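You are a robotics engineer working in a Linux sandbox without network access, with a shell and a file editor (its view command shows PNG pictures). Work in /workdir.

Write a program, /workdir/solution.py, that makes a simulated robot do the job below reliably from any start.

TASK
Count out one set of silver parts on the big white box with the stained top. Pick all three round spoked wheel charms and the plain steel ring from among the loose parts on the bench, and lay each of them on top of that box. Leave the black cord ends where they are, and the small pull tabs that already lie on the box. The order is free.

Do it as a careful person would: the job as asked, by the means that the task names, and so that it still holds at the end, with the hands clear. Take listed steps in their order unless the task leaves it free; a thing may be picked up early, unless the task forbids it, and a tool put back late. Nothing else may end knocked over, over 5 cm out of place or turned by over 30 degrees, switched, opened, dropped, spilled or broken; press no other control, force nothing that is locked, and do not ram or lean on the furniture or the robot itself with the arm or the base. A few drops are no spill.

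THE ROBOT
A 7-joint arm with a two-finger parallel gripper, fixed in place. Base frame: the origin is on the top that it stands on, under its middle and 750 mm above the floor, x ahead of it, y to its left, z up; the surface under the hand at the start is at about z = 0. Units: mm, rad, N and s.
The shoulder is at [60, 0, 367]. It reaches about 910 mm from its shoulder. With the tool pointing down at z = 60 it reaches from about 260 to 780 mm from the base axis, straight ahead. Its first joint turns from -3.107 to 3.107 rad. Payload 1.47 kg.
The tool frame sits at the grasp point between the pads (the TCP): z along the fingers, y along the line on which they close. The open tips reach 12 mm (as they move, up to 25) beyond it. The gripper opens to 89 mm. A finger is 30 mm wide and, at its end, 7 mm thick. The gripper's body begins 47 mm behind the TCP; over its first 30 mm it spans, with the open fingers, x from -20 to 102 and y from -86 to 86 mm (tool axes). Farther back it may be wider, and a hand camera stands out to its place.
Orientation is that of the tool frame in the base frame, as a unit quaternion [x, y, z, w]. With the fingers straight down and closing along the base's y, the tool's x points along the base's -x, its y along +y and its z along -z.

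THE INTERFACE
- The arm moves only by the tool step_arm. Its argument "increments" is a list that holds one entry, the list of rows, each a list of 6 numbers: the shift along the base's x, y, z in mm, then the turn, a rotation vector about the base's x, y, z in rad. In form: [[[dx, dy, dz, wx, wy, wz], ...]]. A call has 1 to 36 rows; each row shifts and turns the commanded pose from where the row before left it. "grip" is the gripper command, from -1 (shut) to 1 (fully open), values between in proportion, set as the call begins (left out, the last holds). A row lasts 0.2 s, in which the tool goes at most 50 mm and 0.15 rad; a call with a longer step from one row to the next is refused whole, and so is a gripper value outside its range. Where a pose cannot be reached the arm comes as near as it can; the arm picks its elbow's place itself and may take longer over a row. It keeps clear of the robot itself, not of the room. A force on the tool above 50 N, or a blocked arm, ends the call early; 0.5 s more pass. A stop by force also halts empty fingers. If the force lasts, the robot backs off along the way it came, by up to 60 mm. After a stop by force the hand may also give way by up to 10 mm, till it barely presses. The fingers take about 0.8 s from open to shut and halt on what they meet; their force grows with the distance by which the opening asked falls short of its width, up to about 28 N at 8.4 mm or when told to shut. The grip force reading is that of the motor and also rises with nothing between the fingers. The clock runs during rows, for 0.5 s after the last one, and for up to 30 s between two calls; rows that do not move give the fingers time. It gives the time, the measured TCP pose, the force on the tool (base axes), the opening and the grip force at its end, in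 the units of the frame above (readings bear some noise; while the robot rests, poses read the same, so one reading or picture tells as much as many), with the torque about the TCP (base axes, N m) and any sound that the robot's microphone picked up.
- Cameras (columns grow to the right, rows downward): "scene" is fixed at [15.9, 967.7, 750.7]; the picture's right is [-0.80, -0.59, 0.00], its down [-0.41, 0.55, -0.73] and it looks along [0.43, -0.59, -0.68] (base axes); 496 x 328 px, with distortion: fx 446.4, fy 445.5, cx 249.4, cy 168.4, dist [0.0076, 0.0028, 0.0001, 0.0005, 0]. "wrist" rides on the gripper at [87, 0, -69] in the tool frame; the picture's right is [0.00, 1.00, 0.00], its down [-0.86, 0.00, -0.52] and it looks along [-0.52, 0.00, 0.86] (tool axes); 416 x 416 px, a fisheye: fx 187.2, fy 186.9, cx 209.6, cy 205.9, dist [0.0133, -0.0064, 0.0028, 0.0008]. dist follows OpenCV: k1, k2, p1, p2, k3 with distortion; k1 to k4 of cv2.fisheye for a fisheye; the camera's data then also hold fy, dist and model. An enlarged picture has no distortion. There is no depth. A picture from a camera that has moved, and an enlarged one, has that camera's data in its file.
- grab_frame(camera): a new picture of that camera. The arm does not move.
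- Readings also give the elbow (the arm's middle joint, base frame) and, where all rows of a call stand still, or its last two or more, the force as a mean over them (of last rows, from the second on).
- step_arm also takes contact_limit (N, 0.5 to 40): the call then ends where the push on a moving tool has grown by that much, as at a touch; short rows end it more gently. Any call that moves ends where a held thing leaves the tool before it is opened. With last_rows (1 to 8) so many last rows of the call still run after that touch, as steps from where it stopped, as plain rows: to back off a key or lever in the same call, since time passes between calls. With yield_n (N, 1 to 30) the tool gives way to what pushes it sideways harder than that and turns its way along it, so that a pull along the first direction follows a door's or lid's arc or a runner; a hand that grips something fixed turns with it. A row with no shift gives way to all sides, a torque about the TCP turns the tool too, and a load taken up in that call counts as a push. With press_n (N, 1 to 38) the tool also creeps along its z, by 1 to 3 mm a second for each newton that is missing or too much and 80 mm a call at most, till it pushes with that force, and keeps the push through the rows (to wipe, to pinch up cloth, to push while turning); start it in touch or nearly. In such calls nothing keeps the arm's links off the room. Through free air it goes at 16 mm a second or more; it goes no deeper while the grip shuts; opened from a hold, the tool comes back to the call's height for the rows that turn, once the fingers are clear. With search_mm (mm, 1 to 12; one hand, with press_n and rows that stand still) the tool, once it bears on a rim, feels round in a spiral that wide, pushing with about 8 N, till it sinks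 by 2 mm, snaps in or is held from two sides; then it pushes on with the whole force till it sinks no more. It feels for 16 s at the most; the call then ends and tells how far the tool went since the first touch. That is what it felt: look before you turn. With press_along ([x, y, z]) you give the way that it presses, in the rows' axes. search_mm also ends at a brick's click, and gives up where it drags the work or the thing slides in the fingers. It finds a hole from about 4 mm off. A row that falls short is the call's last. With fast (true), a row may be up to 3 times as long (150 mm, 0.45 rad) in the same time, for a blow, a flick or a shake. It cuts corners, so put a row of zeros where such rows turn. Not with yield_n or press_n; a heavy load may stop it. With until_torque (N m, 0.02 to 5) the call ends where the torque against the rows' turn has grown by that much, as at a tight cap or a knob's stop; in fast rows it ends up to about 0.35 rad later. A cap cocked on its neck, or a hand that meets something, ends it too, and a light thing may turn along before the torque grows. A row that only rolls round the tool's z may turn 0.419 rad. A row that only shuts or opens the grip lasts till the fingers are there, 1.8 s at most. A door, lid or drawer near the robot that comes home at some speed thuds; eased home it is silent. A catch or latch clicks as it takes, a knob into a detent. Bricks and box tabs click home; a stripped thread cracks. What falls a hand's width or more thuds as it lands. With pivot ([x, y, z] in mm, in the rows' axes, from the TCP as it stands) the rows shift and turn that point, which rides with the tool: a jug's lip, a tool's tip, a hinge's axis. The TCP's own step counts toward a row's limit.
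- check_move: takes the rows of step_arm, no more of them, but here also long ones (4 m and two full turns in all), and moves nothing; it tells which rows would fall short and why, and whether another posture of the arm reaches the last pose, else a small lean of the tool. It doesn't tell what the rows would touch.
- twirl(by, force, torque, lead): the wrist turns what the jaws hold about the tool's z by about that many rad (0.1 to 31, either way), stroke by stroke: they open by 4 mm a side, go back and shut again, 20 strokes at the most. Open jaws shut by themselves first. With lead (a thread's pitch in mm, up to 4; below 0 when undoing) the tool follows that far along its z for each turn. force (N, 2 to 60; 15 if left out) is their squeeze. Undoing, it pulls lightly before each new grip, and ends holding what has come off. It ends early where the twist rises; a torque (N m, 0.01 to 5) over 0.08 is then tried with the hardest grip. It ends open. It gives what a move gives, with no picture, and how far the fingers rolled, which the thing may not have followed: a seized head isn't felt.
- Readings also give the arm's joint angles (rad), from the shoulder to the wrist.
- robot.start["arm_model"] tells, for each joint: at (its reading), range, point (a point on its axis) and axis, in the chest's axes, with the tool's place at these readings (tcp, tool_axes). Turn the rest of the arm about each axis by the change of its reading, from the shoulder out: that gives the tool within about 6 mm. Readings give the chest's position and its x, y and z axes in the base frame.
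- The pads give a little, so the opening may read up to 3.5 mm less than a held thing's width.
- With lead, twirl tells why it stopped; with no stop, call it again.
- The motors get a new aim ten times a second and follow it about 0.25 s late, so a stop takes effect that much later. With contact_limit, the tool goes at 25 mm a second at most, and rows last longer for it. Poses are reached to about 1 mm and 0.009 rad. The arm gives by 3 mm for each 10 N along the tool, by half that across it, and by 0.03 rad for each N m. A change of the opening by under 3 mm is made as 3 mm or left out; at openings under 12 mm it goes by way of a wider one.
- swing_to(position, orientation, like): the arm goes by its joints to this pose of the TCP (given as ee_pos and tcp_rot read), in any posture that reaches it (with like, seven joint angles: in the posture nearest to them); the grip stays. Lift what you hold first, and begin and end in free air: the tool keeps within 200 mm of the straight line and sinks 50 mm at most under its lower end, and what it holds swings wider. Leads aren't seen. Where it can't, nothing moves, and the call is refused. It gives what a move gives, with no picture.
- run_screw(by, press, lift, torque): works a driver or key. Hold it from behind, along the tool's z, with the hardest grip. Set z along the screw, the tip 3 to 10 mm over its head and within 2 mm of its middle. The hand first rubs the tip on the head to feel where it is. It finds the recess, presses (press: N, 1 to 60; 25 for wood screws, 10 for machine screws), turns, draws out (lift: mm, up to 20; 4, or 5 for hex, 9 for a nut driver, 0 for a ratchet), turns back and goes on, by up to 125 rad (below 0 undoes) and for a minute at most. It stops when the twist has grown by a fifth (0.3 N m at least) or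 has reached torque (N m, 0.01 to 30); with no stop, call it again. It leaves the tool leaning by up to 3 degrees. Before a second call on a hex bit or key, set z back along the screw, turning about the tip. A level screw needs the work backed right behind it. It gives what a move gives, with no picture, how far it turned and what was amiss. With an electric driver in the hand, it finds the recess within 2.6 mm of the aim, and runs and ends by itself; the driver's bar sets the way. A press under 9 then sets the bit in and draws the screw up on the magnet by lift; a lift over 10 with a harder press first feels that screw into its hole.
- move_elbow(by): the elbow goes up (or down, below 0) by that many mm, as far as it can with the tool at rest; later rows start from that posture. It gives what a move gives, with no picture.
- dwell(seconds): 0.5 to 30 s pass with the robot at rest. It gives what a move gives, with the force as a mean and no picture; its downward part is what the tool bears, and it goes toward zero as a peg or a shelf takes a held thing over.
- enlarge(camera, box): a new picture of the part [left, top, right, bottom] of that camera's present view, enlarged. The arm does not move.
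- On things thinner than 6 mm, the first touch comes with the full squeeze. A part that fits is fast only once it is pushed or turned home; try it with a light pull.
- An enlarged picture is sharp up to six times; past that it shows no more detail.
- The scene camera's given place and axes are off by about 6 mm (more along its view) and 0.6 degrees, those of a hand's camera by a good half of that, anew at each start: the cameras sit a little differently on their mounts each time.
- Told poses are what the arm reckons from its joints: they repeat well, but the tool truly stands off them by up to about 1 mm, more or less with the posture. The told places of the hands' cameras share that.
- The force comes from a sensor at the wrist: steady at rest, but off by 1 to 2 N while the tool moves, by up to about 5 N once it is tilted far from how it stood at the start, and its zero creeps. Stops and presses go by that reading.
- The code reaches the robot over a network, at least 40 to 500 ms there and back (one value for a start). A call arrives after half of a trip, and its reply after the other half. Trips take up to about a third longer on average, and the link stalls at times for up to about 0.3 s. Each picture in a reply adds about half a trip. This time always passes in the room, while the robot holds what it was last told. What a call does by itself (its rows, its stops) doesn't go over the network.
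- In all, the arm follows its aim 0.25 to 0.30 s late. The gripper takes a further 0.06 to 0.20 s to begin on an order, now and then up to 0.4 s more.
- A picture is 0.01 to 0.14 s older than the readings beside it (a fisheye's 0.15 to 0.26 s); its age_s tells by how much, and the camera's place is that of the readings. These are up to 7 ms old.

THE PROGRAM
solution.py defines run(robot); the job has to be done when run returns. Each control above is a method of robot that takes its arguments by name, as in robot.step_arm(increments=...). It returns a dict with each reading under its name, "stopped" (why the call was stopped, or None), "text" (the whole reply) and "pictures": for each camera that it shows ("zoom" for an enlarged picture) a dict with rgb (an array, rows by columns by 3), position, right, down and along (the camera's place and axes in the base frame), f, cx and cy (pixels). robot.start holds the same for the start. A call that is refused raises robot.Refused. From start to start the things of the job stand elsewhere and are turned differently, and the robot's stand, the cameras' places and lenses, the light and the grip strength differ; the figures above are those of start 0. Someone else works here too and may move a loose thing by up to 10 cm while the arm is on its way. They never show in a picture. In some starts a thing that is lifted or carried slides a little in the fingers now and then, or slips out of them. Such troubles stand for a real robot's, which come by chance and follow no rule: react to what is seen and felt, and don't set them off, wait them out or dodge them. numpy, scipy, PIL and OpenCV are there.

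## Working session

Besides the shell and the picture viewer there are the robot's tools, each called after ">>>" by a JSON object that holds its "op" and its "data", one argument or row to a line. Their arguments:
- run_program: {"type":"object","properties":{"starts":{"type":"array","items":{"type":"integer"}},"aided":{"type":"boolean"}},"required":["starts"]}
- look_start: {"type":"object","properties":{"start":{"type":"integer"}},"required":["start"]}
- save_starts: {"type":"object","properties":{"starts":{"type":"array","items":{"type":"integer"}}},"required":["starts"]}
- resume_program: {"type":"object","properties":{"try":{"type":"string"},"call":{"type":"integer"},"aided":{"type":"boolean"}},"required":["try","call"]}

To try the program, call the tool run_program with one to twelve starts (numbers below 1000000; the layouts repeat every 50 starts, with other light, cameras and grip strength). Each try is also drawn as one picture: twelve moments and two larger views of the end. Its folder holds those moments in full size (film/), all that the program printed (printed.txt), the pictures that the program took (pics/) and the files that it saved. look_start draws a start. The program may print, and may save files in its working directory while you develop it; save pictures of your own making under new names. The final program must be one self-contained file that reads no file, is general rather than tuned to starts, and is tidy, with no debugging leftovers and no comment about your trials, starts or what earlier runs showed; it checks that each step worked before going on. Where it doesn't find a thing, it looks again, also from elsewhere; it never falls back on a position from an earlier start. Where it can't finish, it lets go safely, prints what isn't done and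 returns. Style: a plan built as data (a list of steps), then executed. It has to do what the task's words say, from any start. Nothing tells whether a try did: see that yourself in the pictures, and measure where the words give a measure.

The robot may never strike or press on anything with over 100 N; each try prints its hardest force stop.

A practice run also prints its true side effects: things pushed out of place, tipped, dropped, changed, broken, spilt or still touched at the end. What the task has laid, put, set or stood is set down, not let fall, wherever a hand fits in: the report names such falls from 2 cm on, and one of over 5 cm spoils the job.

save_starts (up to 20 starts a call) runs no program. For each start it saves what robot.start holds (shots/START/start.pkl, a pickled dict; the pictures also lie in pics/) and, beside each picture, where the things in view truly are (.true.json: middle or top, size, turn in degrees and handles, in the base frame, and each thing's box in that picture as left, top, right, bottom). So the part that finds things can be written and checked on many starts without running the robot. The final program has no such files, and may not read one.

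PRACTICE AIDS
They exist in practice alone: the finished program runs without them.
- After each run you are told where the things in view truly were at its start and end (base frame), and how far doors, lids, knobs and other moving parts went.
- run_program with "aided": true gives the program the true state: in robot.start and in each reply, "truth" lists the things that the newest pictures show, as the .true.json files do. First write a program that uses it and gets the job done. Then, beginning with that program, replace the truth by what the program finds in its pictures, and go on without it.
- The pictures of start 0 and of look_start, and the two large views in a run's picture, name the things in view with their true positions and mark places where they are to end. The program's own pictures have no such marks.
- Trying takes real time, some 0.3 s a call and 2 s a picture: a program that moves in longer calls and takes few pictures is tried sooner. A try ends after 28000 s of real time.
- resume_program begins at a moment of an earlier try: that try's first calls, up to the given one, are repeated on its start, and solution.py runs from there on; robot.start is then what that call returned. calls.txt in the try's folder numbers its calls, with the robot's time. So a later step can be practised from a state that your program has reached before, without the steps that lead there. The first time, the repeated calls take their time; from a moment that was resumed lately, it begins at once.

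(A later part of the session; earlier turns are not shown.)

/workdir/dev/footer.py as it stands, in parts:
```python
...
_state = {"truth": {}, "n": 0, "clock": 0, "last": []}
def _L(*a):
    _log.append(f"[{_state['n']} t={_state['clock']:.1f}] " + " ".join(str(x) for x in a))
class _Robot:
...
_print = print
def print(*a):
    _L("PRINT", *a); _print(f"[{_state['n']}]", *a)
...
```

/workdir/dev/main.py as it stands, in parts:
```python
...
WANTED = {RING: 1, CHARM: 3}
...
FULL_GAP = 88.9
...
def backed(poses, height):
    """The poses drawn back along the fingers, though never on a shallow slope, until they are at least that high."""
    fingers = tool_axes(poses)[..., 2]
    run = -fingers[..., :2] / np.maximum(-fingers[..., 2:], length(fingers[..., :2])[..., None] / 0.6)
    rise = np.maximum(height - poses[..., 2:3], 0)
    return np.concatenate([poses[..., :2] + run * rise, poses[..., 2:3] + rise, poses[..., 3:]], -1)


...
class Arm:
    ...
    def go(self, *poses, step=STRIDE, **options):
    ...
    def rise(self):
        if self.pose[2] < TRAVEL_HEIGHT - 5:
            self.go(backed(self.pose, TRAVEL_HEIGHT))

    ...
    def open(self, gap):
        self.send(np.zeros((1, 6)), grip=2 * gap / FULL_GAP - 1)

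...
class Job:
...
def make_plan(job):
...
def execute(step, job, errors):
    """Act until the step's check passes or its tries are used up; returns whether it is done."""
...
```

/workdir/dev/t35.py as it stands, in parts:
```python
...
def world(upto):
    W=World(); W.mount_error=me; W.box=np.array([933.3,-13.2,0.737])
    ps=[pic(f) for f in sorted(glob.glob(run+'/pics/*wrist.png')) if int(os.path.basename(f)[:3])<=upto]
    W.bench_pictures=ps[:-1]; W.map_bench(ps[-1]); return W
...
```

```bash
cd /workdir && sed -n 800,1090p solution.py
```

```text
        window = at_height(np.array(list(product(*zip(low, high)))), 1.0)
        inner = np.sort(camera.pixels(window), axis=0)[1:3]
        return self.robot.enlarge(camera="wrist", box=inner.round().astype(int).ravel().tolist())["pictures"]["zoom"]


# ---------------------------------------------------------------- the job

class Job:
    def __init__(self, robot):
        self.arm, self.world = Arm(robot), World()
        self.world.bench_pictures.append(robot.start["pictures"]["wrist"])
        self.focus = None          # where the search for a missing part begins
        self.search_twist = 0.0
        self.box_sides = cycle([0.0, -0.3, 0.3])
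        self.tried = []            # places at which the hand has gone for a part
        self.way_back = None       # while a part is held: its kind and the pose it was taken in

    def look_from(self, pose):
        if not self.arm.is_square():
            self.arm.square_up()
        self.arm.travel(pose)
        self.arm.settle()

    def look_at_bench(self, centre, radius, height):
        self.look_from(viewpoint(centre, height, self.world.viewing_twist(centre, self.search_twist)))
        self.world.map_bench(self.arm.picture("wrist"))
        view = self.world.hand_view(self.arm.close_up(centre + (radius + 15) * around(16), BENCH))
        self.world.note_bench(view, centre, radius)
        return view

    def look_at_box(self, xy):
        """Measure the box and what lies on it from above; returns whether the box is near that place."""
        arm, world = self.arm, self.world
        side = next(self.box_sides)
        self.look_from(viewpoint(xy - 150 * heading(azimuth(xy) + side), BOX_VIEW_HEIGHT, side, lean=0.3))
        picture = arm.picture("wrist")
        box = spot_box(world.hand_view(picture), xy, 450)
        corners = np.array(list(product((-1, 1), repeat=2)))
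        if box is not None:
            box = fit_box(world.hand_view(arm.close_up(box_points(box, 1.15 * corners), BOX_TOP)), box)
        if box is None:
            return False
        world.box = box
        halves = [box_points(box, corners * [0.6, 1.05] + [end, 0]) for end in (-0.5, 0.5)]
        world.note_box_top([(world.hand_view(arm.close_up(half, BOX_TOP)), half.mean(0), 145) for half in halves])
        world.map_bench(picture)
        return True

    def find_box(self):
        """Spot the box from afar and confirm it from above, moving the arm aside if it is not seen."""
        arm = self.arm
        for swing in (0.0, -0.6, 1.2):
            if swing:
                self.look_from(viewpoint(SHOULDER[:2] + 400 * heading(azimuth(arm.pose) + swing), SURVEY_HEIGHT))
            for camera, make_view in (("scene", View), ("wrist", self.world.hand_view)):
                guess = spot_box(make_view(arm.picture(camera)), SHOULDER[:2], 1100)
                if guess is not None and self.look_at_box(guess[:2]):
                    return
        raise Setback("the box is not to be seen")

    def check_box(self, added=0):
        """See the box afresh, and from other sides too if fewer parts show on it than should."""
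        expected = self.world.count_on_box() + added
        for _ in range(3):
            if not self.look_at_box(self.world.box[:2]):
                self.find_box()
            if self.world.count_on_box() >= expected:
                break

    def search(self):
        """Look over one more patch of bench; when none is left, begin again with the camera on the other side."""
        world = self.world
        focus = world.box[:2] if self.focus is None else self.focus
        centre = world.next_patch(focus)
        if centre is None:
            self.search_anew(focus)
            self.search_twist = 2.0 if self.search_twist <= 0 else -2.0
            return self.check_box()
        world.searched |= length(world.grid.xy - centre) < 100
        view = self.look_at_bench(centre, 145, SURVEY_HEIGHT)
        if self.focus is not None and not world.has_found_all():
            for xy, facing in find_upright_parts(view, centre, 145):
                if world.free_bench(xy) > 8 and self.tries_at(xy) < 2:
                    return self.topple(xy, facing)

    def search_anew(self, xy):
        self.focus = xy
        self.world.searched[:] = False

    def miss(self, part, reason):
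        """Forget a part that has gone missing, and have the search for it begin where it was."""
        self.world.forget(part)
        self.search_anew(part.xy)
        return Setback(f"the {part.kind} {reason}")

    def calibrate(self):
        """Find how the hand's camera sits on its mount by looking at one part from several places."""
        world = self.world
        parts = [thing for thing in world.things if thing.kind in WANTED]
        if not parts:
            return self.search()
        part = min(parts, key=lambda part: abs(stretch(part.xy) - 500) - 300 * part.score)
        sightings, z = [], part.level + PART_HEIGHT / 2
        for twist, offset in CALIBRATION_STANCES:
            above = part.xy + turned(azimuth(part.xy) + twist) @ offset
            self.look_from(viewpoint(above, TRAVEL_HEIGHT, twist))
            view = View(self.arm.close_up(part.xy + 60 * around(8), part.level))
            sightings += [(view.picture, view.local(at_height(seen.xy, z)), z)
                          for seen in find_parts(view, part.xy, 22, part.level) if seen.kind == part.kind][:1]
        if len(sightings) < len(CALIBRATION_STANCES) - 1:
            raise self.miss(part, "is no longer where it was")
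        error, spread = fit_mount(sightings)
        if spread > 2.5:
            raise Setback("the sightings disagree")
        world.mount_error = error
        self.check_box()

    def tries_at(self, xy):
        return sum(length(xy - place) < 10 for place in self.tried)

    def advance(self, kind):
        """Do the next thing that brings one more part of this kind onto the box."""
        world = self.world
        parts = [thing for thing in world.things
                 if thing.kind == kind and not world.is_laid(thing) and self.tries_at(thing.xy) < 5]
        if not parts:
            return self.search()
        part = min(parts, key=lambda one: self.tries_at(one.xy) + length(one.xy - world.box[:2]) / 2000 - one.score / 2)
        self.tried.append(part.xy)
        if part.level == BOX_TOP:
            return self.slide(part)
        part = self.inspect(part)
        lay = world.plan_lay(part)
        if lay is None:
            self.check_box()
            raise Setback("no free place on the box was seen within reach")
        grasp = world.plan_grasp(part, lay[3])
        if grasp is None:
            return self.slide(part)
        self.transfer(part, grasp, lay)

    def inspect(self, part):
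        """The part as it shows from close above, with its surroundings noted afresh."""
        world = self.world
        self.look_at_bench(part.xy, 105, TRAVEL_HEIGHT)
        for seen in world.things:
            if seen.kind == part.kind and seen.level == BENCH and length(seen.xy - part.xy) < 30:
                return seen
        raise self.miss(part, "is no longer where it was")

    def topple(self, xy, facing):
        """Brush over what may be a part on its edge with the shut fingertips, and see what lies there then."""
        arm = self.arm
        self.tried.append(xy)
        plan = self.world.plan_topple(xy, facing)
        if plan is None:
            raise Setback("the hand cannot get at what may be a part on its edge")
        arm.open(0.0)
        arm.travel(plan[0])
        arm.creep(plan[1])
        arm.rise()
        arm.open(FULL_GAP)
        self.look_at_bench(xy, 120, TRAVEL_HEIGHT)

    def slide(self, part):
        """Draw the part to a better place with the fingertips, and see where it has got to."""
        arm, world = self.arm, self.world
        plan = world.plan_slide(part)
        if plan is None:
            raise Setback(f"the hand cannot get at a {part.kind}")
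        press, shift = plan
        world.presses.append(press)
        arm.open(PRESS_GAP[part.kind])
        arm.travel(backed(press, press[2] + 7))
        arm.touch(press)
        arm.drag(shift)
        arm.go(shifted(arm.pose, up=8))
        arm.rise()
        arm.open(FULL_GAP)
        self.search_anew(part.xy)
        if part.level == BOX_TOP:
            self.check_box()
        else:
            self.look_at_bench(part.xy + shift / 2, 120, TRAVEL_HEIGHT)

    def transfer(self, part, grasp, lay):
        """Pick the part up, carry it over and set it down, then see what lies on the box."""
        arm, world = self.arm, self.world
        route = world.plan_carry(part, grasp, lay)
        arm.open(2 * RADIUS[part.kind] + GRASP_PLAY)
        self.look_from(shifted(grasp, up=NEAR))
        view = world.hand_view(arm.close_up(part.xy + 35 * around(8), BENCH), mask_hand=False)
        seen = [seen for seen in find_parts(view, part.xy, 8, BENCH) if seen.kind == part.kind]
        if not seen:
            raise self.miss(part, "is not between the fingers")
        grasp = shifted(grasp, (seen[0].xy - part.xy) / 2)
        arm.creep(shifted(grasp, up=12))
        arm.touch(grasp)
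        arm.pinch()
        if not arm.holds_by_rim(part.kind):
            arm.open(2 * RADIUS[part.kind] + GRASP_PLAY)
            raise self.miss(part, "was not caught by the fingers")
        world.forget(part)
        self.way_back = part.kind, grasp
        arm.go(*route)
        self.set_down(part.kind, lay)
        self.search_anew(lay[:2])
        self.check_box(added=1)

    def set_down(self, kind, pose):
        """Let go once the part bears on what is under it; it may have turned in the fingers on the way."""
        arm, box = self.arm, self.world.box
        arm.touch(pose, early=NEAR)
        on_edge = not arm.holds_by_rim(kind)
        arm.open(2 * RADIUS[kind] + RELEASE_PLAY)
        self.way_back = None
        if on_edge and outside_box(box, pose[:2]) < 0:  # one finger tips it over, towards the middle of the box
            sideways = heading(pose[3] + np.pi / 2) * (RADIUS[kind] + RELEASE_PLAY + 2)
            arm.creep(shifted(arm.pose, np.copysign(1, sideways @ (box[:2] - pose[:2])) * sideways))
        arm.go(backed(arm.pose, arm.pose[2] + NEAR), step=10)
        arm.rise()
        arm.open(FULL_GAP)

    def recover(self):
        """Put a part that is still held back where it was taken, and get the empty hand clear."""
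        arm = self.arm
        arm.settle()
        was_carrying = self.way_back is not None
        if was_carrying:
            kind, grasp = self.way_back
            self.search_anew(arm.pose[:2] if arm.is_empty() else grasp[:2])
            if not arm.is_empty():
                arm.travel(shifted(grasp, up=NEAR))
                self.set_down(kind, grasp)
            self.way_back = None
        arm.rise()
        arm.open(FULL_GAP)
        if was_carrying:
            self.check_box()

    def withdraw(self):
        self.arm.travel(viewpoint(SHOULDER[:2] + 380 * heading(azimuth(self.arm.pose)), SURVEY_HEIGHT))

    def is_clear(self):
        return self.arm.pose[2] > TRAVEL_HEIGHT and stretch(self.arm.pose) < 400


def make_plan(job):
    world = job.world

    def laying(name, kind, count):
        return Step(name, partial(job.advance, kind), partial(world.has_laid, kind, count), 24)

    return [
        Step("find the stained box", job.find_box, lambda: world.box is not None, 2, vital=True),
        Step("find the parts", job.search, world.has_found_all, 14),
        Step("calibrate the hand's camera", job.calibrate, lambda: world.mount_error is not None, 4),
        *(laying(f"lay {kind} {n + 1} of {count} on the box", kind, n + 1)
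          for kind, count in WANTED.items() for n in range(count)),
        *(laying(f"count {count} {kind} on the box", kind, count) for kind, count in WANTED.items()),
        Step("take the hand away", job.withdraw, job.is_clear, 2),
    ]


def execute(step, job, errors):
    """Act until the step's check passes or its tries are used up; returns whether it is done."""
    for _ in range(step.tries):
        if step.done():
            break
        for act in (step.act, job.recover, job.recover):
            try:
                act()
                break
            except errors as setback:
                print(f"{step.name}: {setback}")
    return step.done()


def run(robot):
    job = Job(robot)
    for step in make_plan(job):
        if not execute(step, job, (Setback, robot.Refused)):
            print("Not done:", step.name)
            if step.vital:
                break
    for kind, count in WANTED.items():
        laid = sum(job.world.has_laid(kind, n + 1) for n in range(count))
        print(f"{kind}: {laid} of {count} on the box" + ("" if laid == count else " - the job is not done"))
```

```bash
cd /workdir && ls runs/037_start40 && ls runs/037_start40/pics | wc -l && grep -n -i "left the tool\|stopped" runs/037_start40/calls.txt | head -40; sed -n 1,6p runs/037_start40/calls.txt | cut -c1-300
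```

```text
calls.txt
film
film.png
pics
printed.txt
solution.py
332
1 0.1 s grab_frame
2 9.2 s step_arm
3 10.4 s dwell
4 10.6 s grab_frame
5 11.4 s enlarge
6 11.9 s enlarge
```

```bash
cd /workdir && ls dev && cat dev/mk.sh && cat dev/footer.py 2>/dev/null | head -80
```

```text
base.py
blobs.pkl
box0.py
ds.py
exp.py
footer.py
h_slide.py
m.py
m1.png
m2.png
main.py
main_v3.py
main_v4.py
main_v5.py
main_v6.py
main_v7.py
main_v8.py
meas.py
mk.sh
mont.py
t1.py
t10.py
t11.py
t12.py
t13.py
t14.py
t15.py
t16.py
t17.py
t18.py
t19.py
t2.py
t20.py
t21.py
t22.py
t23.py
t24.py
t25.py
t26.py
t27.py
t28.py
t29.py
t3.py
t30.py
t31.py
t32.py
t33.py
t34.py
t35.py
t36.py
t4.py
t5.py
t6.py
t7.py
t8.py
t9.py
tab.py
vis.py
cat /workdir/dev/main.py /workdir/dev/footer.py > /workdir/solution.py


# ---- practice logging
import time as _time, pickle as _pickle, traceback as _tb
np.set_printoptions(precision=2, suppress=True, linewidth=170)
_log = []
_state = {"truth": {}, "n": 0, "clock": 0, "last": []}
def _L(*a):
    _log.append(f"[{_state['n']} t={_state['clock']:.1f}] " + " ".join(str(x) for x in a))
class _Robot:
    def __init__(s, r): s.r = r; s.start = r.start; s.Refused = r.Refused; s.note(r.start)
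    def note(s, rep):
        _state["clock"] = rep.get("clock", _state["clock"])
        for t in rep.get("truth", []) or []:
            if "box top" in t["name"]: _state["box"] = t
        j = rep.get("joint angles")
        if j and abs(j[2]) > 1.2 and abs(j[2] - _state.get("j3", 0)) > 0.1: _L("POSTURE", j, rep["elbow"], rep["ee_pos"])
        if j: _state["j3"] = j[2]
        if rep.get("truth"): _state["last"] = rep["truth"]
        if "heard" in rep.get("text", ""): _L("HEARD", [l for l in rep["text"].splitlines() if "heard" in l])
    def __getattr__(s, k):
        def f(**kw):
            rep = getattr(s.r, k)(**kw); _state["n"] += 1; s.note(rep); return rep
        return f
def _err(xy, name):
    c = [np.array(t["centre"][:2]) - xy for t in _state["last"] if t["name"] == name and "centre" in t]
    return min(c, key=length).round(1) if c else None
def _wrap(cls, name, fmt):
    old = getattr(cls, name) if isinstance(cls, type) else cls[name]
    def new(*a, **k):
        r = old(*a, **k); fmt(r, *a, **k); return r
    if isinstance(cls, type): setattr(cls, name, new)
    else: cls[name] = new
def _things(w, level):
    return " ".join(f"{t.kind[:2]}({t.xy[0]:.0f},{t.xy[1]:.0f})" + (f"s{t.score:.2f}e{_err(t.xy, t.kind)}" if t.kind != CORD_END else "") for t in w.things if t.level == level)
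_wrap(Arm, "send", lambda r, a, rows, **k: (r or "contact_limit" in k or k.get("press_n") and len(rows) > 3) and _L("send", len(rows), k, "->", a.pose, "gap", a.reading["finger_gap"], "F", a.reading["force"], (r or "")[:60]))
_wrap(World, "note_bench", lambda r, w, v, c, rad: _L("bench", c, rad, _things(w, BENCH)))
_wrap(World, "note_box_top", lambda r, w, v: _L("box", w.box, (w.box[:2] - _state["box"]["top"][:2]) if "box" in _state else "", _things(w, BOX_TOP), "tabs", len(w.tabs)))
_wrap(World, "plan_lay", lambda r, w, p: _L("lay", r))
_wrap(World, "plan_grasp", lambda r, w, p, y: _L("grasp", p.kind, r))
_wrap(World, "plan_topple", lambda r, w, *a: _L("TOPPLE", a, r))
_wrap(World, "plan_slide", lambda r, w, p: _L("SLIDE", r))
_wrap(World, "plan_carry", lambda r, w, *a: _L("route", [q.round(1).tolist() for q in r]))
_wrap(globals(), "fit_mount", lambda r, s: _L("mount", r[0][:3], np.degrees(r[0][3:]), round(r[1], 2), len(s)))
_wrap(globals(), "fit_box", lambda r, v, g: r is None and _L("BOX FIT FAILED", g))
_wrap(globals(), "spot_box", lambda r, v, c, rad: (r is None or rad > 500) and _L("SPOT", r, rad))
_wrap(globals(), "find_parts", lambda r, v, c, rad, l: rad < 30 and _L("near", [(t.kind[:2], (t.xy - c).round(1).tolist(), round(t.score, 2), str(_err(t.xy, t.kind))) for t in r]))
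_go = Arm.go
def _go_logged(a, *poses, **k):
    try:
        return _go(a, *poses, **k)
    except Setback as e:
        _L("GO FAILED to", poses[-1], "at", a.pose, "az", azimuth(a.pose), "wrist", length(wrist_place(poses[-1]) - SHOULDER), "J", a.reading["joint angles"], "elbow", a.reading["elbow"], a.reading["text"].splitlines()[0][:300])
        raise
Arm.go = _go_logged
_print = print
def print(*a):
    _L("PRINT", *a); _print(f"[{_state['n']}]", *a)
_run = run
def run(robot):
    try:
        _run(_Robot(robot))
    except Exception:
        _L(_tb.format_exc()); _print(_tb.format_exc()[-900:])
    _print("calls", _state["n"], "clock", _state["clock"], "slides", sum("SLIDE" in l for l in _log))
    open("log.txt", "w").write("\n".join(_log) + "\n")
```

```bash
cd /workdir && sed -n 100,260p runs/037_start40/calls.txt | tr '\n' ';' | cut -c1-5000; echo; ls runs/037_start40/pics | grep png | tr '\n' ' '; cat dev/mont.py
```

```text
100 182.4 s step_arm;101 183.7 s step_arm;102 186.3 s step_arm;103 189.5 s step_arm;104 190.7 s dwell;105 192.4 s step_arm;106 194.2 s step_arm;107 196.6 s step_arm;108 197.8 s dwell;109 198.0 s grab_frame;110 198.8 s enlarge;111 199.5 s enlarge;112 199.8 s enlarge;113 206.5 s step_arm;114 207.7 s dwell;115 207.9 s grab_frame;116 210.6 s enlarge;117 214.9 s step_arm;118 217.2 s step_arm;119 225.2 s step_arm;120 226.9 s step_arm;121 230.7 s step_arm;122 231.7 s step_arm;123 233.4 s step_arm;124 235.2 s step_arm;125 237.7 s step_arm;126 238.9 s dwell;127 239.1 s grab_frame;128 241.6 s enlarge;129 243.7 s step_arm;130 244.9 s dwell;131 245.1 s grab_frame;132 247.6 s enlarge;133 250.2 s step_arm;134 252.6 s step_arm;135 259.5 s step_arm;136 260.7 s dwell;137 260.9 s enlarge;138 262.4 s step_arm;139 264.5 s step_arm;140 265.9 s step_arm;141 268.4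 s step_arm;142 271.4 s step_arm;143 272.6 s dwell;144 273.8 s step_arm;145 275.5 s step_arm;146 278.1 s step_arm;147 279.3 s dwell;148 279.4 s grab_frame;149 280.2 s enlarge;150 280.7 s enlarge;151 281.0 s enlarge;152 287.6 s step_arm;153 288.8 s dwell;154 289.0 s grab_frame;155 291.3 s enlarge;156 293.6 s dwell;157 294.5 s step_arm;158 296.1 s step_arm;159 297.2 s dwell;160 297.5 s grab_frame;161 299.9 s enlarge;162 302.7 s step_arm;163 304.2 s step_arm;164 311.4 s step_arm;165 312.6 s dwell;166 312.8 s enlarge;167 314.3 s step_arm;168 316.3 s step_arm;169 317.6 s step_arm;170 320.0 s step_arm;171 322.5 s step_arm;172 324.6 s step_arm;173 325.8 s step_arm;174 327.1 s step_arm;175 328.2 s step_arm;176 329.8 s step_arm;177 331.5 s step_arm;178 332.7 s dwell;179 332.9 s grab_frame;180 333.7 s enlarge;181 334.2 s enlarge;182 334.5 s enlarge;183 341.2 s step_arm;184 342.4 s dwell;185 342.6 s grab_frame;186 345.1 s enlarge;187 348.7 s step_arm;188 349.9 s dwell;189 350.1 s grab_frame;190 352.4 s enlarge;191 355.9 s step_arm;192 357.1 s dwell;193 357.3 s grab_frame;194 359.8 s enlarge;195 363.3 s step_arm;196 364.5 s dwell;197 364.7 s grab_frame;198 367.2 s enlarge;199 369.6 s dwell;200 370.6 s step_arm;201 373.4 s step_arm;202 374.6 s dwell;203 374.7 s grab_frame;204 377.5 s enlarge;205 379.4 s step_arm;206 381.4 s swing_to;207 383.9 s step_arm;208 385.1 s dwell;209 385.3 s grab_frame;210 387.8 s enlarge;211 391.4 s step_arm;212 392.6 s dwell;213 392.8 s grab_frame;214 395.1 s enlarge;215 399.1 s step_arm;216 400.3 s dwell;217 400.5 s grab_frame;218 402.9 s enlarge;219 404.9 s step_arm;220 406.6 s swing_to;221 408.9 s step_arm;222 410.2 s dwell;223 410.4 s grab_frame;224 413.1 s enlarge;225 415.6 s step_arm;226 416.8 s dwell;227 417.0 s grab_frame;228 419.6 s enlarge;229 422.3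 s step_arm;230 423.5 s dwell;231 423.7 s grab_frame;232 426.3 s enlarge;233 429.7 s step_arm;234 430.9 s dwell;235 431.1 s grab_frame;236 433.6 s enlarge;237 437.0 s step_arm;238 438.2 s dwell;239 438.4 s grab_frame;240 439.1 s enlarge;241 439.6 s enlarge;242 439.9 s enlarge;243 448.8 s step_arm;244 450.0 s dwell;245 450.1 s grab_frame;246 452.6 s enlarge;247 456.0 s step_arm;248 457.2 s dwell;249 457.4 s grab_frame;250 459.9 s enlarge;251 463.4 s step_arm;252 464.6 s dwell;253 464.7 s grab_frame;254 467.2 s enlarge;255 470.8 s step_arm;256 472.0 s dwell;257 472.2 s grab_frame;258 474.6 s enlarge;259 478.6 s step_arm;260 479.8 s dwell;

000_scene.png 000_wrist.png 001_scene.png 005_wrist.png 006_zoom.png 007_zoom.png 008_zoom.png 012_wrist.png 013_zoom.png 017_wrist.png 018_zoom.png 022_zoom.png 026_zoom.png 030_zoom.png 034_zoom.png 037_zoom.png 041_zoom.png 045_wrist.png 046_zoom.png 047_zoom.png 048_zoom.png 052_wrist.png 053_zoom.png 060_zoom.png 076_wrist.png 077_zoom.png 078_zoom.png 080_zoom.png 084_wrist.png 085_zoom.png 092_zoom.png 107_wrist.png 108_zoom.png 109_zoom.png 110_zoom.png 114_wrist.png 115_zoom.png 121_zoom.png 134_wrist.png 135_zoom.png 136_zoom.png 137_zoom.png 141_wrist.png 142_zoom.png 155_wrist.png 156_zoom.png 159_wrist.png 160_zoom.png 166_zoom.png 179_wrist.png 180_zoom.png 181_zoom.png 182_zoom.png 185_wrist.png 186_zoom.png 192_wrist.png 193_zoom.png 199_zoom.png 213_wrist.png 214_zoom.png 215_zoom.png 216_zoom.png 219_wrist.png 220_zoom.png 224_wrist.png 225_zoom.png 228_wrist.png 229_zoom.png 232_wrist.png 233_zoom.png 239_wrist.png 240_zoom.png 245_wrist.png 246_zoom.png 250_wrist.png 251_zoom.png 254_wrist.png 255_zoom.png 261_wrist.png 262_zoom.png 265_wrist.png 266_zoom.png 269_wrist.png 270_zoom.png 274_wrist.png 275_zoom.png 278_wrist.png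 279_zoom.png 280_zoom.png 281_zoom.png 284_wrist.png 285_zoom.png 289_wrist.png 290_zoom.png 293_wrist.png 294_zoom.png 297_wrist.png 298_zoom.png 301_wrist.png 302_zoom.png 306_wrist.png 307_zoom.png 310_wrist.png 311_zoom.png 314_wrist.png 315_zoom.png 319_wrist.png 320_zoom.png 323_wrist.png 324_zoom.png 327_wrist.png 328_zoom.png 331_wrist.png 332_zoom.png 336_wrist.png 337_zoom.png 338_zoom.png 339_zoom.png 342_wrist.png 343_zoom.png 346_wrist.png 347_zoom.png 351_wrist.png 352_zoom.png 355_wrist.png 356_zoom.png 359_wrist.png 360_zoom.png 363_wrist.png 364_zoom.png 368_wrist.png 369_zoom.png 372_wrist.png 373_zoom.png 384_wrist.png 385_zoom.png 388_wrist.png 389_zoom.png 392_wrist.png 393_zoom.png 396_wrist.png 397_zoom.png 401_wrist.png 402_zoom.png 405_wrist.png 406_zoom.png 409_wrist.png 410_zoom.png 411_zoom.png 412_zoom.png 416_wrist.png 417_zoom.png 420_wrist.png 421_zoom.png 424_wrist.png 425_zoom.png 428_wrist.png 429_zoom.png 432_wrist.png 433_zoom.png 437_wrist.png 438_zoom.png 441_wrist.png 442_zoom.png 445_wrist.png 446_zoom.png import pickle,cv2,numpy as np,sys
def load(i): return pickle.load(open(f'/workdir/shots/{i}/start.pkl','rb'))
if __name__=='__main__':
    cam=sys.argv[1]; ids=[int(a) for a in sys.argv[3:]]
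    ims=[]
    for i in ids:
        im=load(i)['pictures'][cam]['rgb'][:,:,::-1].copy()
        cv2.putText(im,str(i),(5,20),0,0.7,(0,255,255),2)
        ims.append(im)
    H=max(i.shape[0] for i in ims);W=max(i.shape[1] for i in ims)
    ims=[cv2.copyMakeBorder(i,0,H-i.shape[0],0,W-i.shape[1],0) for i in ims]
    n=3
    while len(ims)%n: ims.append(ims[0]*0)
    cv2.imwrite(sys.argv[2],np.vstack([np.hstack(ims[k:k+n]) for k in range(0,len(ims),n)]))
```

```bash
cd /workdir && cat > solution.py <<'EOF'
import numpy as np
def show(tag, r):
    print(tag, r.get("clock"), r.get("ee_pos"), r.get("tcp_rot"), r.get("finger_gap"))
    for t in r.get("truth", []) or []:
        if "charm" in t["name"] or "ring" in t["name"]:
            print("   ", t)
def run(robot):
    show("start", robot.start)
    print(robot.start["text"][:900])
    for k in range(4):
        show("scene", robot.grab_frame(camera="scene"))
        robot.dwell(seconds=0.5)
EOF
```

```text
(no output)
```

>>> {"op": "resume_program", "data": {
  "try": "037_start40",
  "call": 142,
  "aided": true
}}

```text
start 40: the program ran to its end; ended at 277 s after 8 calls; force stops 0; side effects: wheel charm was dropped, not set down; picture: runs/038_start40/film.png
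truly, at the start (base frame, mm): wheel charm middle [373.0, 313.0, 2.0], turned -76.0 degrees; white counting box top top [723.0, 340.0, 90.0], turned -138.0 degrees; wheel charm middle [469.0, 487.0, 2.0], turned 152.0 degrees; wheel charm middle [289.0, 407.0, 2.0], turned -138.0 degrees; steel ring middle [283.0, 342.0, 2.0], turned -68.0 degrees; zip pull tab middle [617.0, 276.0, 91.0], turned -65.0 degrees; open parts carton middle [526.0, 135.0, 72.0], turned -135.0 degrees; zip pull tab middle [488.0, 222.0, 16.0], turned 125.0 degrees; long zip puller middle [461.0, 173.0, 18.0], turned -20.0 degrees; teardrop zip puller middle [490.0, 216.0, 14.0], turned 151.0 degrees; teardrop zip puller middle [467.0, 174.0, 16.0], turned 31.0 degrees; zip pull tab middle [452.0, 206.0, 16.0], turned -70.0 degrees; zip pull tab middle [499.0, 182.0, 14.0], turned -93.0 degrees; teardrop zip puller middle [463.0, 207.0, 14.0], turned 167.0 degrees; long zip puller middle [474.0, 180.0, 14.0], turned -107.0 degrees; zip pull tab middle [519.0, 190.0, 13.0], turned 129.0 degrees
truly, at the end (base frame, mm): wheel charm middle [701.0, 517.0, 16.0], turned 42.0 degrees; white counting box top top [723.0, 340.0, 90.0], turned -138.0 degrees; wheel charm middle [611.0, 346.0, 92.0], turned 151.0 degrees; wheel charm middle [493.0, 427.0, 2.0], turned -86.0 degrees; steel ring middle [581.0, 326.0, 92.0], turned -82.0 degrees; white counting box middle [723.0, 340.0, 45.0], turned -138.0 degrees; zip pull tab middle [617.0, 276.0, 91.0], turned -65.0 degrees; zip pull tab middle [698.0, 268.0, 91.0], turned 150.0 degrees; zip pull tab middle [677.0, 253.0, 91.0], turned 16.0 degrees; flat zip bag middle [783.0, 557.0, 0.0], its own corners [[807.0, 548.0, 0.0], [800.0, 577.0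, 0.0], [759.0, 566.0, 0.0], [767.0, 537.0, 0.0]], 100% lying open; cord end middle [533.0, 194.0, 9.0], turned -39.0 degrees; teardrop zip puller middle [555.0, 176.0, 11.0], turned -20.0 degrees; cord end middle [431.0, 460.0, 5.0], turned -135.0 degrees; zip pull tab middle [519.0, 190.0, 13.0], turned 129.0 degrees; teardrop zip puller middle [571.0, 162.0, 14.0], turned -155.0 degrees; cord end middle [502.0, 201.0, 9.0], turned -28.0 degrees
, 367.0]
chest axes: [[1.0, -0.0001, 0.0], [0.0001, 1.0, 0.0], [0.0, 0.0, 1.0]]
stopped in row 11: the held thing left the tool; the commanded pose is now the measured one
scene None None None None
    {'name': 'wheel charm', 'centre': [682.0, 500.0, 17.0], 'size': [34.0, 32.0, 4.0], 'yaw': 42.0, 'tilt': 90, 'foot_top_z': [-3.0, 36.0]}
    {'name': 'wheel charm', 'centre': [611.0, 346.0, 92.0], 'size': [34.0, 32.0, 4.0], 'yaw': 151.0, 'tilt': 0, 'foot_top_z': [90.0, 94.0]}
    {'name': 'wheel charm', 'centre': [493.0, 427.0, 2.0], 'size': [34.0, 32.0, 4.0], 'yaw': -86.0, 'tilt': 0, 'foot_top_z': [0.0, 4.0]}
    {'name': 'steel ring', 'centre': [581.0, 326.0, 92.0], 'size': [25.0, 25.0, 6.0], 'yaw': -82.0, 'tilt': 0, 'foot_top_z': [89.0, 95.0]}
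scene None None None None
    {'name': 'wheel charm', 'centre': [701.0, 517.0, 16.0], 'size': [34.0, 32.0, 4.0], 'yaw': 42.0, 'tilt': 90, 'foot_top_z': [-5.0, 37.0]}
    {'name': 'wheel charm', 'centre': [611.0, 346.0, 92.0], 'size': [34.0, 32.0, 4.0], 'yaw': 151.0, 'tilt': 0, 'foot_top_z': [90.0, 94.0]}
    {'name': 'wheel charm', 'centre': [493.0, 427.0, 2.0], 'size': [34.0, 32.0, 4.0], 'yaw': -86.0, 'tilt': 0, 'foot_top_z': [0.0, 4.0]}
    {'name': 'steel ring', 'centre': [581.0, 326.0, 92.0], 'size': [25.0, 25.0, 6.0], 'yaw': -82.0, 'tilt': 0, 'foot_top_z': [89.0, 95.0]}
scene None None None None
    {'name': 'wheel charm', 'centre': [701.0, 517.0, 16.0], 'size': [34.0, 32.0, 4.0], 'yaw': 42.0, 'tilt': 90, 'foot_top_z': [-5.0, 37.0]}
    {'name': 'wheel charm', 'centre': [611.0, 346.0, 92.0], 'size': [34.0, 32.0, 4.0], 'yaw': 151.0, 'tilt': 0, 'foot_top_z': [90.0, 94.0]}
    {'name': 'wheel charm', 'centre': [493.0, 427.0, 2.0], 'size': [34.0, 32.0, 4.0], 'yaw': -86.0, 'tilt': 0, 'foot_top_z': [0.0, 4.0]}
    {'name': 'steel ring', 'centre': [581.0, 326.0, 92.0], 'size': [25.0, 25.0, 6.0], 'yaw': -82.0, 'tilt': 0, 'foot_top_z': [89.0, 95.0]}
scene None None None None
    {'name': 'wheel charm', 'centre': [701.0, 517.0, 16.0], 'size': [34.0, 32.0, 4.0], 'yaw': 42.0, 'tilt': 90, 'foot_top_z': [-5.0, 37.0]}
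    {'name': 'wheel charm', 'centre': [611.0, 346.0, 92.0], 'size': [34.0, 32.0, 4.0], 'yaw': 151.0, 'tilt': 0, 'foot_top_z': [90.0, 94.0]}
    {'name': 'wheel charm', 'centre': [493.0, 427.0, 2.0], 'size': [34.0, 32.0, 4.0], 'yaw': -86.0, 'tilt': 0, 'foot_top_z': [0.0, 4.0]}
    {'name': 'steel ring', 'centre': [581.0, 326.0, 92.0], 'size': [25.0, 25.0, 6.0], 'yaw': -82.0, 'tilt': 0, 'foot_top_z': [89.0, 95.0]}
```

```bash
cd /workdir && cp dev/main.py solution.py && md5sum solution.py
```

```text
2960d6659072b26620161e0403eca839  solution.py
```

```bash
cd /workdir && head -c 2500 runs/038_start40/printed.txt; ls runs/038_start40/pics | head
```

```text
start 271.4 [654.8, 387.7, 129.8] [0.959, 0.285, 0.001, -0.001] 0.0
    {'name': 'wheel charm', 'centre': [658.0, 478.0, 18.0], 'size': [34.0, 32.0, 4.0], 'yaw': -137.0, 'tilt': 90, 'foot_top_z': [-5.0, 42.0]}
    {'name': 'wheel charm', 'centre': [611.0, 346.0, 92.0], 'size': [34.0, 32.0, 4.0], 'yaw': 151.0, 'tilt': 0, 'foot_top_z': [90.0, 94.0]}
    {'name': 'wheel charm', 'centre': [493.0, 427.0, 2.0], 'size': [34.0, 32.0, 4.0], 'yaw': -86.0, 'tilt': 0, 'foot_top_z': [0.0, 4.0]}
    {'name': 'steel ring', 'centre': [581.0, 326.0, 92.0], 'size': [25.0, 25.0, 6.0], 'yaw': -82.0, 'tilt': 0, 'foot_top_z': [89.0, 95.0]}
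clock: 271.4
ee_pos: [654.8, 387.7, 129.8]
tcp_rot: [0.959, 0.285, 0.001, -0.001]
force: [-0.2, 0.3, 0.2]
torque: [-0.03, -0.02, 0.01]
finger_gap: 0.0
gripper_force: 23.0
joint angles: [0.415, 1.173, 0.375, 0.827, -0.37, 1.19, 0.133]
elbow: [317.1, 134.1, 435.0]
joints allow a turn about the tool's z of: [3.142, -3.316]
chest position: [0.0, 0.0, 367.0]
chest axes: [[1.0, -0.0001, 0.0], [0.0001, 1.0, 0.0], [0.0, 0.0, 1.0]]
stopped in row 11: the held thing left the tool; the commanded pose is now the measured one
scene None None None None
    {'name': 'wheel charm', 'centre': [682.0, 500.0, 17.0], 'size': [34.0, 32.0, 4.0], 'yaw': 42.0, 'tilt': 90, 'foot_top_z': [-3.0, 36.0]}
    {'name': 'wheel charm', 'centre': [611.0, 346.0, 92.0], 'size': [34.0, 32.0, 4.0], 'yaw': 151.0, 'tilt': 0, 'foot_top_z': [90.0, 94.0]}
    {'name': 'wheel charm', 'centre': [493.0, 427.0, 2.0], 'size': [34.0, 32.0, 4.0], 'yaw': -86.0, 'tilt': 0, 'foot_top_z': [0.0, 4.0]}
    {'name': 'steel ring', 'centre': [581.0, 326.0, 92.0], 'size': [25.0, 25.0, 6.0], 'yaw': -82.0, 'tilt': 0, 'foot_top_z': [89.0, 95.0]}
scene None None None None
    {'name': 'wheel charm', 'centre': [701.0, 517.0, 16.0], 'size': [34.0, 32.0, 4.0], 'yaw': 42.0, 'tilt': 90, 'foot_top_z': [-5.0, 37.0]}
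    {'name': 'wheel charm', 'centre': [611.0, 346.0, 92.0], 'size': [34.0, 32.0, 4.0], 'yaw': 151.0, 'tilt': 0, 'foot_top_z': [90.0, 94.0]}
    {'name': 'wheel charm', 'centre': [493.0, 427.0, 2.0], 'size': [34.0, 32.0, 4.0], 'yaw': -86.0, 'tilt': 0, 'foot_top_z': [0.0, 4.0]}
    {'name': 'steel ring', 'centre': [581.0, 326.0, 92.0], 'size': [25.0, 25.0, 6.0], 'yaw': -82.0, 'tilt': 0, 'foot_top_z': [89.0, 95.0]}
scene None None None None
    {'name': 'wheel charm', 'centre': [701.0, 517.0, 16.0], 'size': [34.0, 32.0, 4.0], 'yaw': 42.0, 'tilt': 90, 'foot_top_z': [-5.0, 37.0]}
    {'name': 'wheel charm174_scene.json
174_scene.png
176_scene.json
176_scene.png
178_scene.json
178_scene.png
180_scene.json
180_scene.png
```

View /workdir/runs/038_start40/film.png

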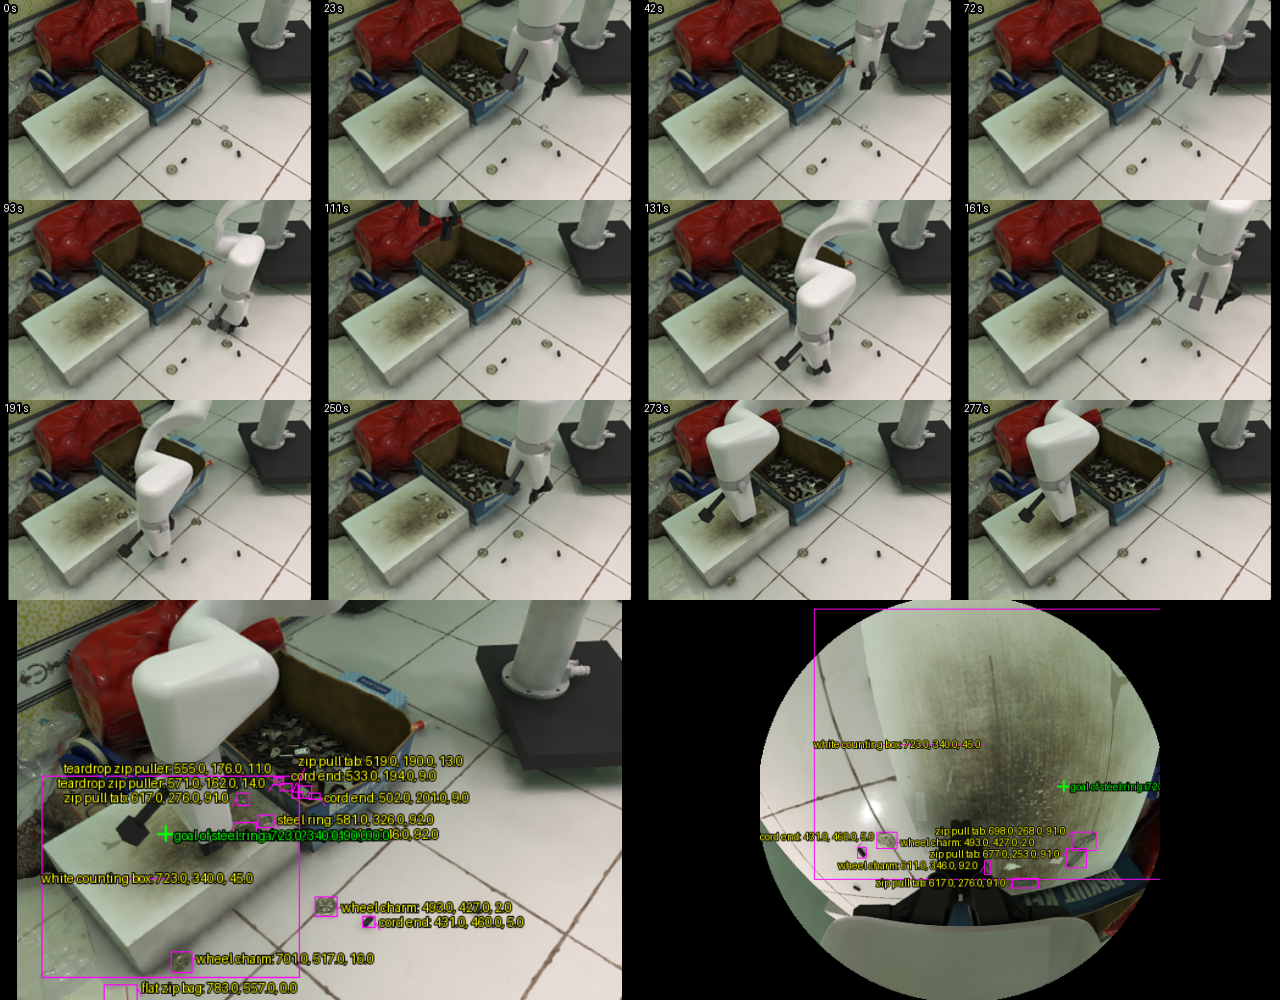

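```bash
cd /workdir && cat dev/h_slide.py; echo ------; diff runs/035_*/solution.py dev/main.py | tail -40; ls runs | tail -30 | tr '\n' ' '; grep -l -i "topple" dev/*.py
```

```text
def run(robot):
    robot = _Robot(robot)
    job = Job(robot); W = job.world
    for step in make_plan(job)[:3]:
        execute(step, job, (Setback, robot.Refused))
    rng = np.random.default_rng(1)
    def true_ring():
        return [np.array(t["centre"]) for t in _state["last"] if t["name"] == RING]
    PRESS_GAP[RING] = 12.0
    for lean, inset in [(15, 0), (20, 0), (20, 1.5), (25, 3), (15, 4.5), (36, 0), (44, 1.5), (60, 4.5), (60, 1.5), (20, 0), (30, 4.5), (52, 3), (20, 0), (15, 0)]:
        part = job.inspect([t for t in W.things if t.kind == RING][0])
        lean = np.radians(lean); plan = None; best = -999
        for _ in range(300):
            yaw = azimuth(part.xy) + rng.uniform(-2.4, 2.4); side = rng.choice([1, -1]); finger = rng.choice([1, -1])
            xy = part.xy + side * (HALF_FINGER * np.cos(lean) - inset) * heading(yaw) + finger * 9.5 * heading(yaw + np.pi / 2)
            p = resting(xy, PART_HEIGHT, yaw, side * lean); sh = 40 * heading(rng.uniform(0, 7))
            g = part.xy + sh
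            sc = min(W.room(g) - 110, outside_box(W.box, g) - 80, stretch(g) - 380, 680 - stretch(g), W.from_others(g, BENCH, part) - 45, 0)
            if sc > best and all(W.way_down_clearance(shifted(p, a * sh)[None], BENCH, part, 12.0)[0] > 0 for a in (0, .5, 1)):
                plan = p, sh; best = sc
        if plan is None: _print("no plan", lean); continue
        p, sh = plan
        W.plan_slide = lambda part: plan
        before = true_ring(); n0 = len(_log)
        try: job.slide(part)
        except Setback as e: _print(e); job.recover()
        zs = [l.split("->")[1].split()[3 if l.split("->")[1].split()[0] == "[" else 2] for l in _log[n0:] if "'contact_limit': 3" in l or "press_along" in l]
        after = true_ring()
        _print(f"lean {np.degrees(p[4]):.0f} inset {inset} dir {(np.degrees(np.arctan2(sh[1], sh[0]) - p[3]) + (180 if p[4] < 0 else 0)) % 360:.0f} z {p[2]:.1f} {zs} miss", (after[0] - before[0])[:2] - sh if after and before else None)
    open("log.txt", "w").write("\n".join(_log) + "\n")
------
<     return min(c, key=length).round(1) if c else None
< def _wrap(cls, name, fmt):
<     old = getattr(cls, name) if isinstance(cls, type) else cls[name]
<     def new(*a, **k):
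<         r = old(*a, **k); fmt(r, *a, **k); return r
<     if isinstance(cls, type): setattr(cls, name, new)
<     else: cls[name] = new
< def _things(w, level):
<     return " ".join(f"{t.kind[:2]}({t.xy[0]:.0f},{t.xy[1]:.0f})" + (f"s{t.score:.2f}e{_err(t.xy, t.kind)}" if t.kind != CORD_END else "") for t in w.things if t.level == level)
< _wrap(Arm, "send", lambda r, a, rows, **k: (r or "contact_limit" in k or k.get("press_n") and len(rows) > 3) and _L("send", len(rows), k, "->", a.pose, "gap", a.reading["finger_gap"], "F", a.reading["force"], (r or "")[:60]))
< _wrap(World, "note_bench", lambda r, w, v, c, rad: _L("bench", c, rad, _things(w, BENCH)))
< _wrap(World, "note_box_top", lambda r, w, v: _L("box", w.box, (w.box[:2] - _state["box"]["top"][:2]) if "box" in _state else "", _things(w, BOX_TOP), "tabs", len(w.tabs)))
< _wrap(World, "plan_lay", lambda r, w, p: _L("lay", r))
< _wrap(World, "plan_grasp", lambda r, w, p, y: _L("grasp", p.kind, r))
< _wrap(World, "plan_topple", lambda r, w, *a: _L("TOPPLE", a, r))
< _wrap(World, "plan_slide", lambda r, w, p: _L("SLIDE", r))
< _wrap(World, "plan_carry", lambda r, w, *a: _L("route", [q.round(1).tolist() for q in r]))
< _wrap(globals(), "fit_mount", lambda r, s: _L("mount", r[0][:3], np.degrees(r[0][3:]), round(r[1], 2), len(s)))
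< _wrap(globals(), "fit_box", lambda r, v, g: r is None and _L("BOX FIT FAILED", g))
< _wrap(globals(), "spot_box", lambda r, v, c, rad: (r is None or rad > 500) and _L("SPOT", r, rad))
< _wrap(globals(), "find_parts", lambda r, v, c, rad, l: rad < 30 and _L("near", [(t.kind[:2], (t.xy - c).round(1).tolist(), round(t.score, 2), str(_err(t.xy, t.kind))) for t in r]))
< _go = Arm.go
< def _go_logged(a, *poses, **k):
<     try:
<         return _go(a, *poses, **k)
<     except Setback as e:
<         _L("GO FAILED to", poses[-1], "at", a.pose, "az", azimuth(a.pose), "wrist", length(wrist_place(poses[-1]) - SHOULDER), "J", a.reading["joint angles"], "elbow", a.reading["elbow"], a.reading["text"].splitlines()[0][:300])
<         raise
< Arm.go = _go_logged
< _print = print
< def print(*a):
<     _L("PRINT", *a); _print(f"[{_state['n']}]", *a)
< _run = run
< def run(robot):
<     try:
<         _run(_Robot(robot))
<     except Exception:
<         _L(_tb.format_exc()); _print(_tb.format_exc()[-900:])
<     _print("calls", _state["n"], "clock", _state["clock"], "slides", sum("SLIDE" in l for l in _log))
<     open("log.txt", "w").write("\n".join(_log) + "\n")
028_start28 028_start29 029_start23 030_start23 031_start23 032_start23 033_start7 034_start14 035_start23 036_start30 036_start31 036_start32 036_start33 036_start34 036_start35 036_start36 036_start37 036_start38 036_start39 037_start40 037_start41 037_start42 037_start43 037_start44 037_start45 037_start46 037_start47 037_start48 037_start49 038_start40 dev/footer.py
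dev/main.py
dev/main_v6.py
dev/main_v7.py
dev/main_v8.py
```

```bash
cd /workdir && grep -l TOPPLE runs/*/log.txt 2>/dev/null | while read f; do echo $f; grep -A4 TOPPLE $f | cut -c1-260 | head -24; done; nproc; free -g | head -2
```

```text
runs/023_start16/log.txt
[31 t=591.5] TOPPLE (array([377.93, 449.66]), array([-0.12, -0.99])) (array([381.45, 479.45,  13.  ,  -1.14,   0.  ]), array([377.69, 447.67,  13.  ,  -1.14,   0.  ]))
[34 t=610.7] send 34 {'contact_limit': 4} -> [380.86 479.07  13.8   -1.14   0.  ] gap 0.0 F [0.2, -0.1, 0.1] 
[35 t=613.1] send 7 {'contact_limit': 4} -> [377.99 448.11  13.2   -1.13  -0.  ] gap 0.0 F [0.2, 0.2, 0.4] 
[41 t=623.9] bench [377.93 449.66] 120 wh(376,433)s0.78e[3.7 0.6] co(412,468) co(258,444)
[44 t=634.0] near [('wh', [3.7, 3.0], 0.84, '[-0.1 -2.4]')]
--
[140 t=833.8] TOPPLE (array([-67.11, 440.5 ]), array([ 0.69, -0.72])) (array([-46.43, 418.77,  13.  ,  -0.77,   0.  ]), array([-68.49, 441.95,  13.  ,  -0.77,   0.  ]))
[143 t=853.5] send 34 {'contact_limit': 4} -> [-46.51 418.51  13.2   -0.77  -0.  ] gap 0.0 F [0.3, -0.1, 0.8] 
[144 t=855.9] send 7 {'contact_limit': 4} -> [-67.81 442.61  12.9   -0.77  -0.  ] gap 0.0 F [0.4, -0.2, 0.8] 
[147 t=865.7] POSTURE [1.29, 0.162, 0.567, 2.257, -0.122, 0.749, 0.089] [58.0, 94.9, 649.0] [-67.6, 440.0, 204.8]
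[150 t=867.1] bench [-67.11 440.5 ] 120 co(261,446) co(413,469)
runs/024_start57/log.txt
[116 t=199.0] TOPPLE (array([ 33.15, 457.97]), array([ 0.13, -0.99])) (array([ 37.05, 428.22,  13.  ,  -0.99,   0.  ]), array([ 32.89, 459.95,  13.  ,  -0.99,   0.  ]))
[119 t=216.5] send 34 {'contact_limit': 4} -> [ 37.2  427.59  13.4   -0.98   0.01] gap 0.0 F [-0.1, 0.1, 0.0] 
[120 t=218.5] send 7 {'contact_limit': 4} -> [ 32.97 459.87  13.3   -0.99  -0.01] gap 0.0 F [0.0, 0.1, 0.0] 
[126 t=228.5] bench [ 33.15 457.97] 120 wh(395,272)s0.85e[ 1.6 -0.3] co(269,400) wh(303,545)s0.68e[ 1.5 -0.2] wh(406,356)s0.74e[ 1.4 -0.2] co(379,530)
[130 t=235.2] bench [260. 452.] 145 wh(303,546)s0.83e[ 1.4 -0.7] co(269,401) co(378,530) wh(395,272)s0.85e[ 1.6 -0.3] wh(406,356)s0.74e[ 1.4 -0.2]
2
               total        used        free      shared  buff/cache   available
Mem:               3           0           3           0           0           3
```

```bash
cd /workdir && cat > dev/h_resume.py <<'EOF'

_topple = Job.topple
def _topple_logged(job, *a):
    _state["k"] = _state.get("k", 0) + 1
    _L("TRUE", [t for t in _state["last"] if t["name"] in WANTED])
    _pickle.dump((job.world.__dict__ | {"things": [tuple(t) for t in job.world.things], "grid": None}, a), open(f"world{_state['k']}.pkl", "wb"))
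    return _topple(job, *a)
Job.topple = _topple_logged
def run(robot):
    r = _Robot(robot)
    if "wrist" not in (robot.start.get("pictures") or {}) or robot.start.get("clock", 1) > 0:
        s = dict(robot.dwell(seconds=3.0)); s["pictures"] = robot.grab_frame(camera="wrist")["pictures"]; r.start = s
        a = Arm(r); a.rise(); a.open(FULL_GAP); a.go(backed(a.pose, 280))
        s = dict(robot.dwell(seconds=0.5)); s["pictures"] = robot.grab_frame(camera="wrist")["pictures"]; r.start = s
    try:
        job = Job(r); job.focus = np.array(FOCUS)
        for step in make_plan(job):
            if step.name == "find the parts": step = step._replace(tries=1)
            if not execute(step._replace(tries=min(step.tries, TRIES)), job, (Setback, robot.Refused)):
                print("Not done:", step.name)
    except Exception:
        _L(_tb.format_exc()); _print(_tb.format_exc()[-900:])
    open("log.txt", "w").write("\n".join(_log) + "\n")
FOCUS, TRIES = (655., 388.), 4
EOF
cat dev/main.py dev/footer.py dev/h_resume.py > solution.py
```

```text
(no output)
```

>>> {"op": "resume_program", "data": {
  "try": "037_start40",
  "call": 142,
  "aided": true
}}

```text
start 40: the program ran to its end; ended at 437 s after 95 calls; force stops 0; side effects: none; picture: runs/039_start40/film.png
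truly, at the start (base frame, mm): wheel charm middle [373.0, 313.0, 2.0], turned -76.0 degrees; white counting box top top [723.0, 340.0, 90.0], turned -138.0 degrees; wheel charm middle [469.0, 487.0, 2.0], turned 152.0 degrees; wheel charm middle [289.0, 407.0, 2.0], turned -138.0 degrees; steel ring middle [283.0, 342.0, 2.0], turned -68.0 degrees; zip pull tab middle [617.0, 276.0, 91.0], turned -65.0 degrees; open parts carton middle [526.0, 135.0, 72.0], turned -135.0 degrees; zip pull tab middle [488.0, 222.0, 16.0], turned 125.0 degrees; long zip puller middle [461.0, 173.0, 18.0], turned -20.0 degrees; teardrop zip puller middle [490.0, 216.0, 14.0], turned 151.0 degrees; teardrop zip puller middle [467.0, 174.0, 16.0], turned 31.0 degrees; zip pull tab middle [452.0, 206.0, 16.0], turned -70.0 degrees; zip pull tab middle [499.0, 182.0, 14.0], turned -93.0 degrees; teardrop zip puller middle [463.0, 207.0, 14.0], turned 167.0 degrees; long zip puller middle [474.0, 180.0, 14.0], turned -107.0 degrees; zip pull tab middle [519.0, 190.0, 13.0], turned 129.0 degrees
truly, at the end (base frame, mm): wheel charm middle [657.0, 387.0, 92.0], turned -147.0 degrees; white counting box top top [723.0, 340.0, 90.0], turned -138.0 degrees; wheel charm middle [611.0, 346.0, 92.0], turned 151.0 degrees; wheel charm middle [658.0, 331.0, 92.0], turned -101.0 degrees; steel ring middle [581.0, 326.0, 92.0], turned -82.0 degrees; open parts carton middle [526.0, 135.0, 72.0], turned -135.0 degrees; long zip puller middle [425.0, 199.0, 17.0], turned -43.0 degrees; zip pull tab middle [423.0, 166.0, 15.0], turned 178.0 degrees; zip pull tab middle [441.0, 168.0, 16.0], turned -35.0 degrees; zip pull tab middle [414.0, 199.0, 14.0], turned 19.0 degrees; zip pull tab middle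 [414.0, 118.0, 16.0], turned -160.0 degrees; zip pull tab middle [389.0, 128.0, 14.0], turned -36.0 degrees; long zip puller middle [461.0, 173.0, 18.0], turned -20.0 degrees; zip pull tab middle [441.0, 155.0, 13.0], turned -17.0 degrees; zip pull tab middle [452.0, 206.0, 16.0], turned -70.0 degrees; cord end middle [397.0, 186.0, 9.0], turned -34.0 degrees
```

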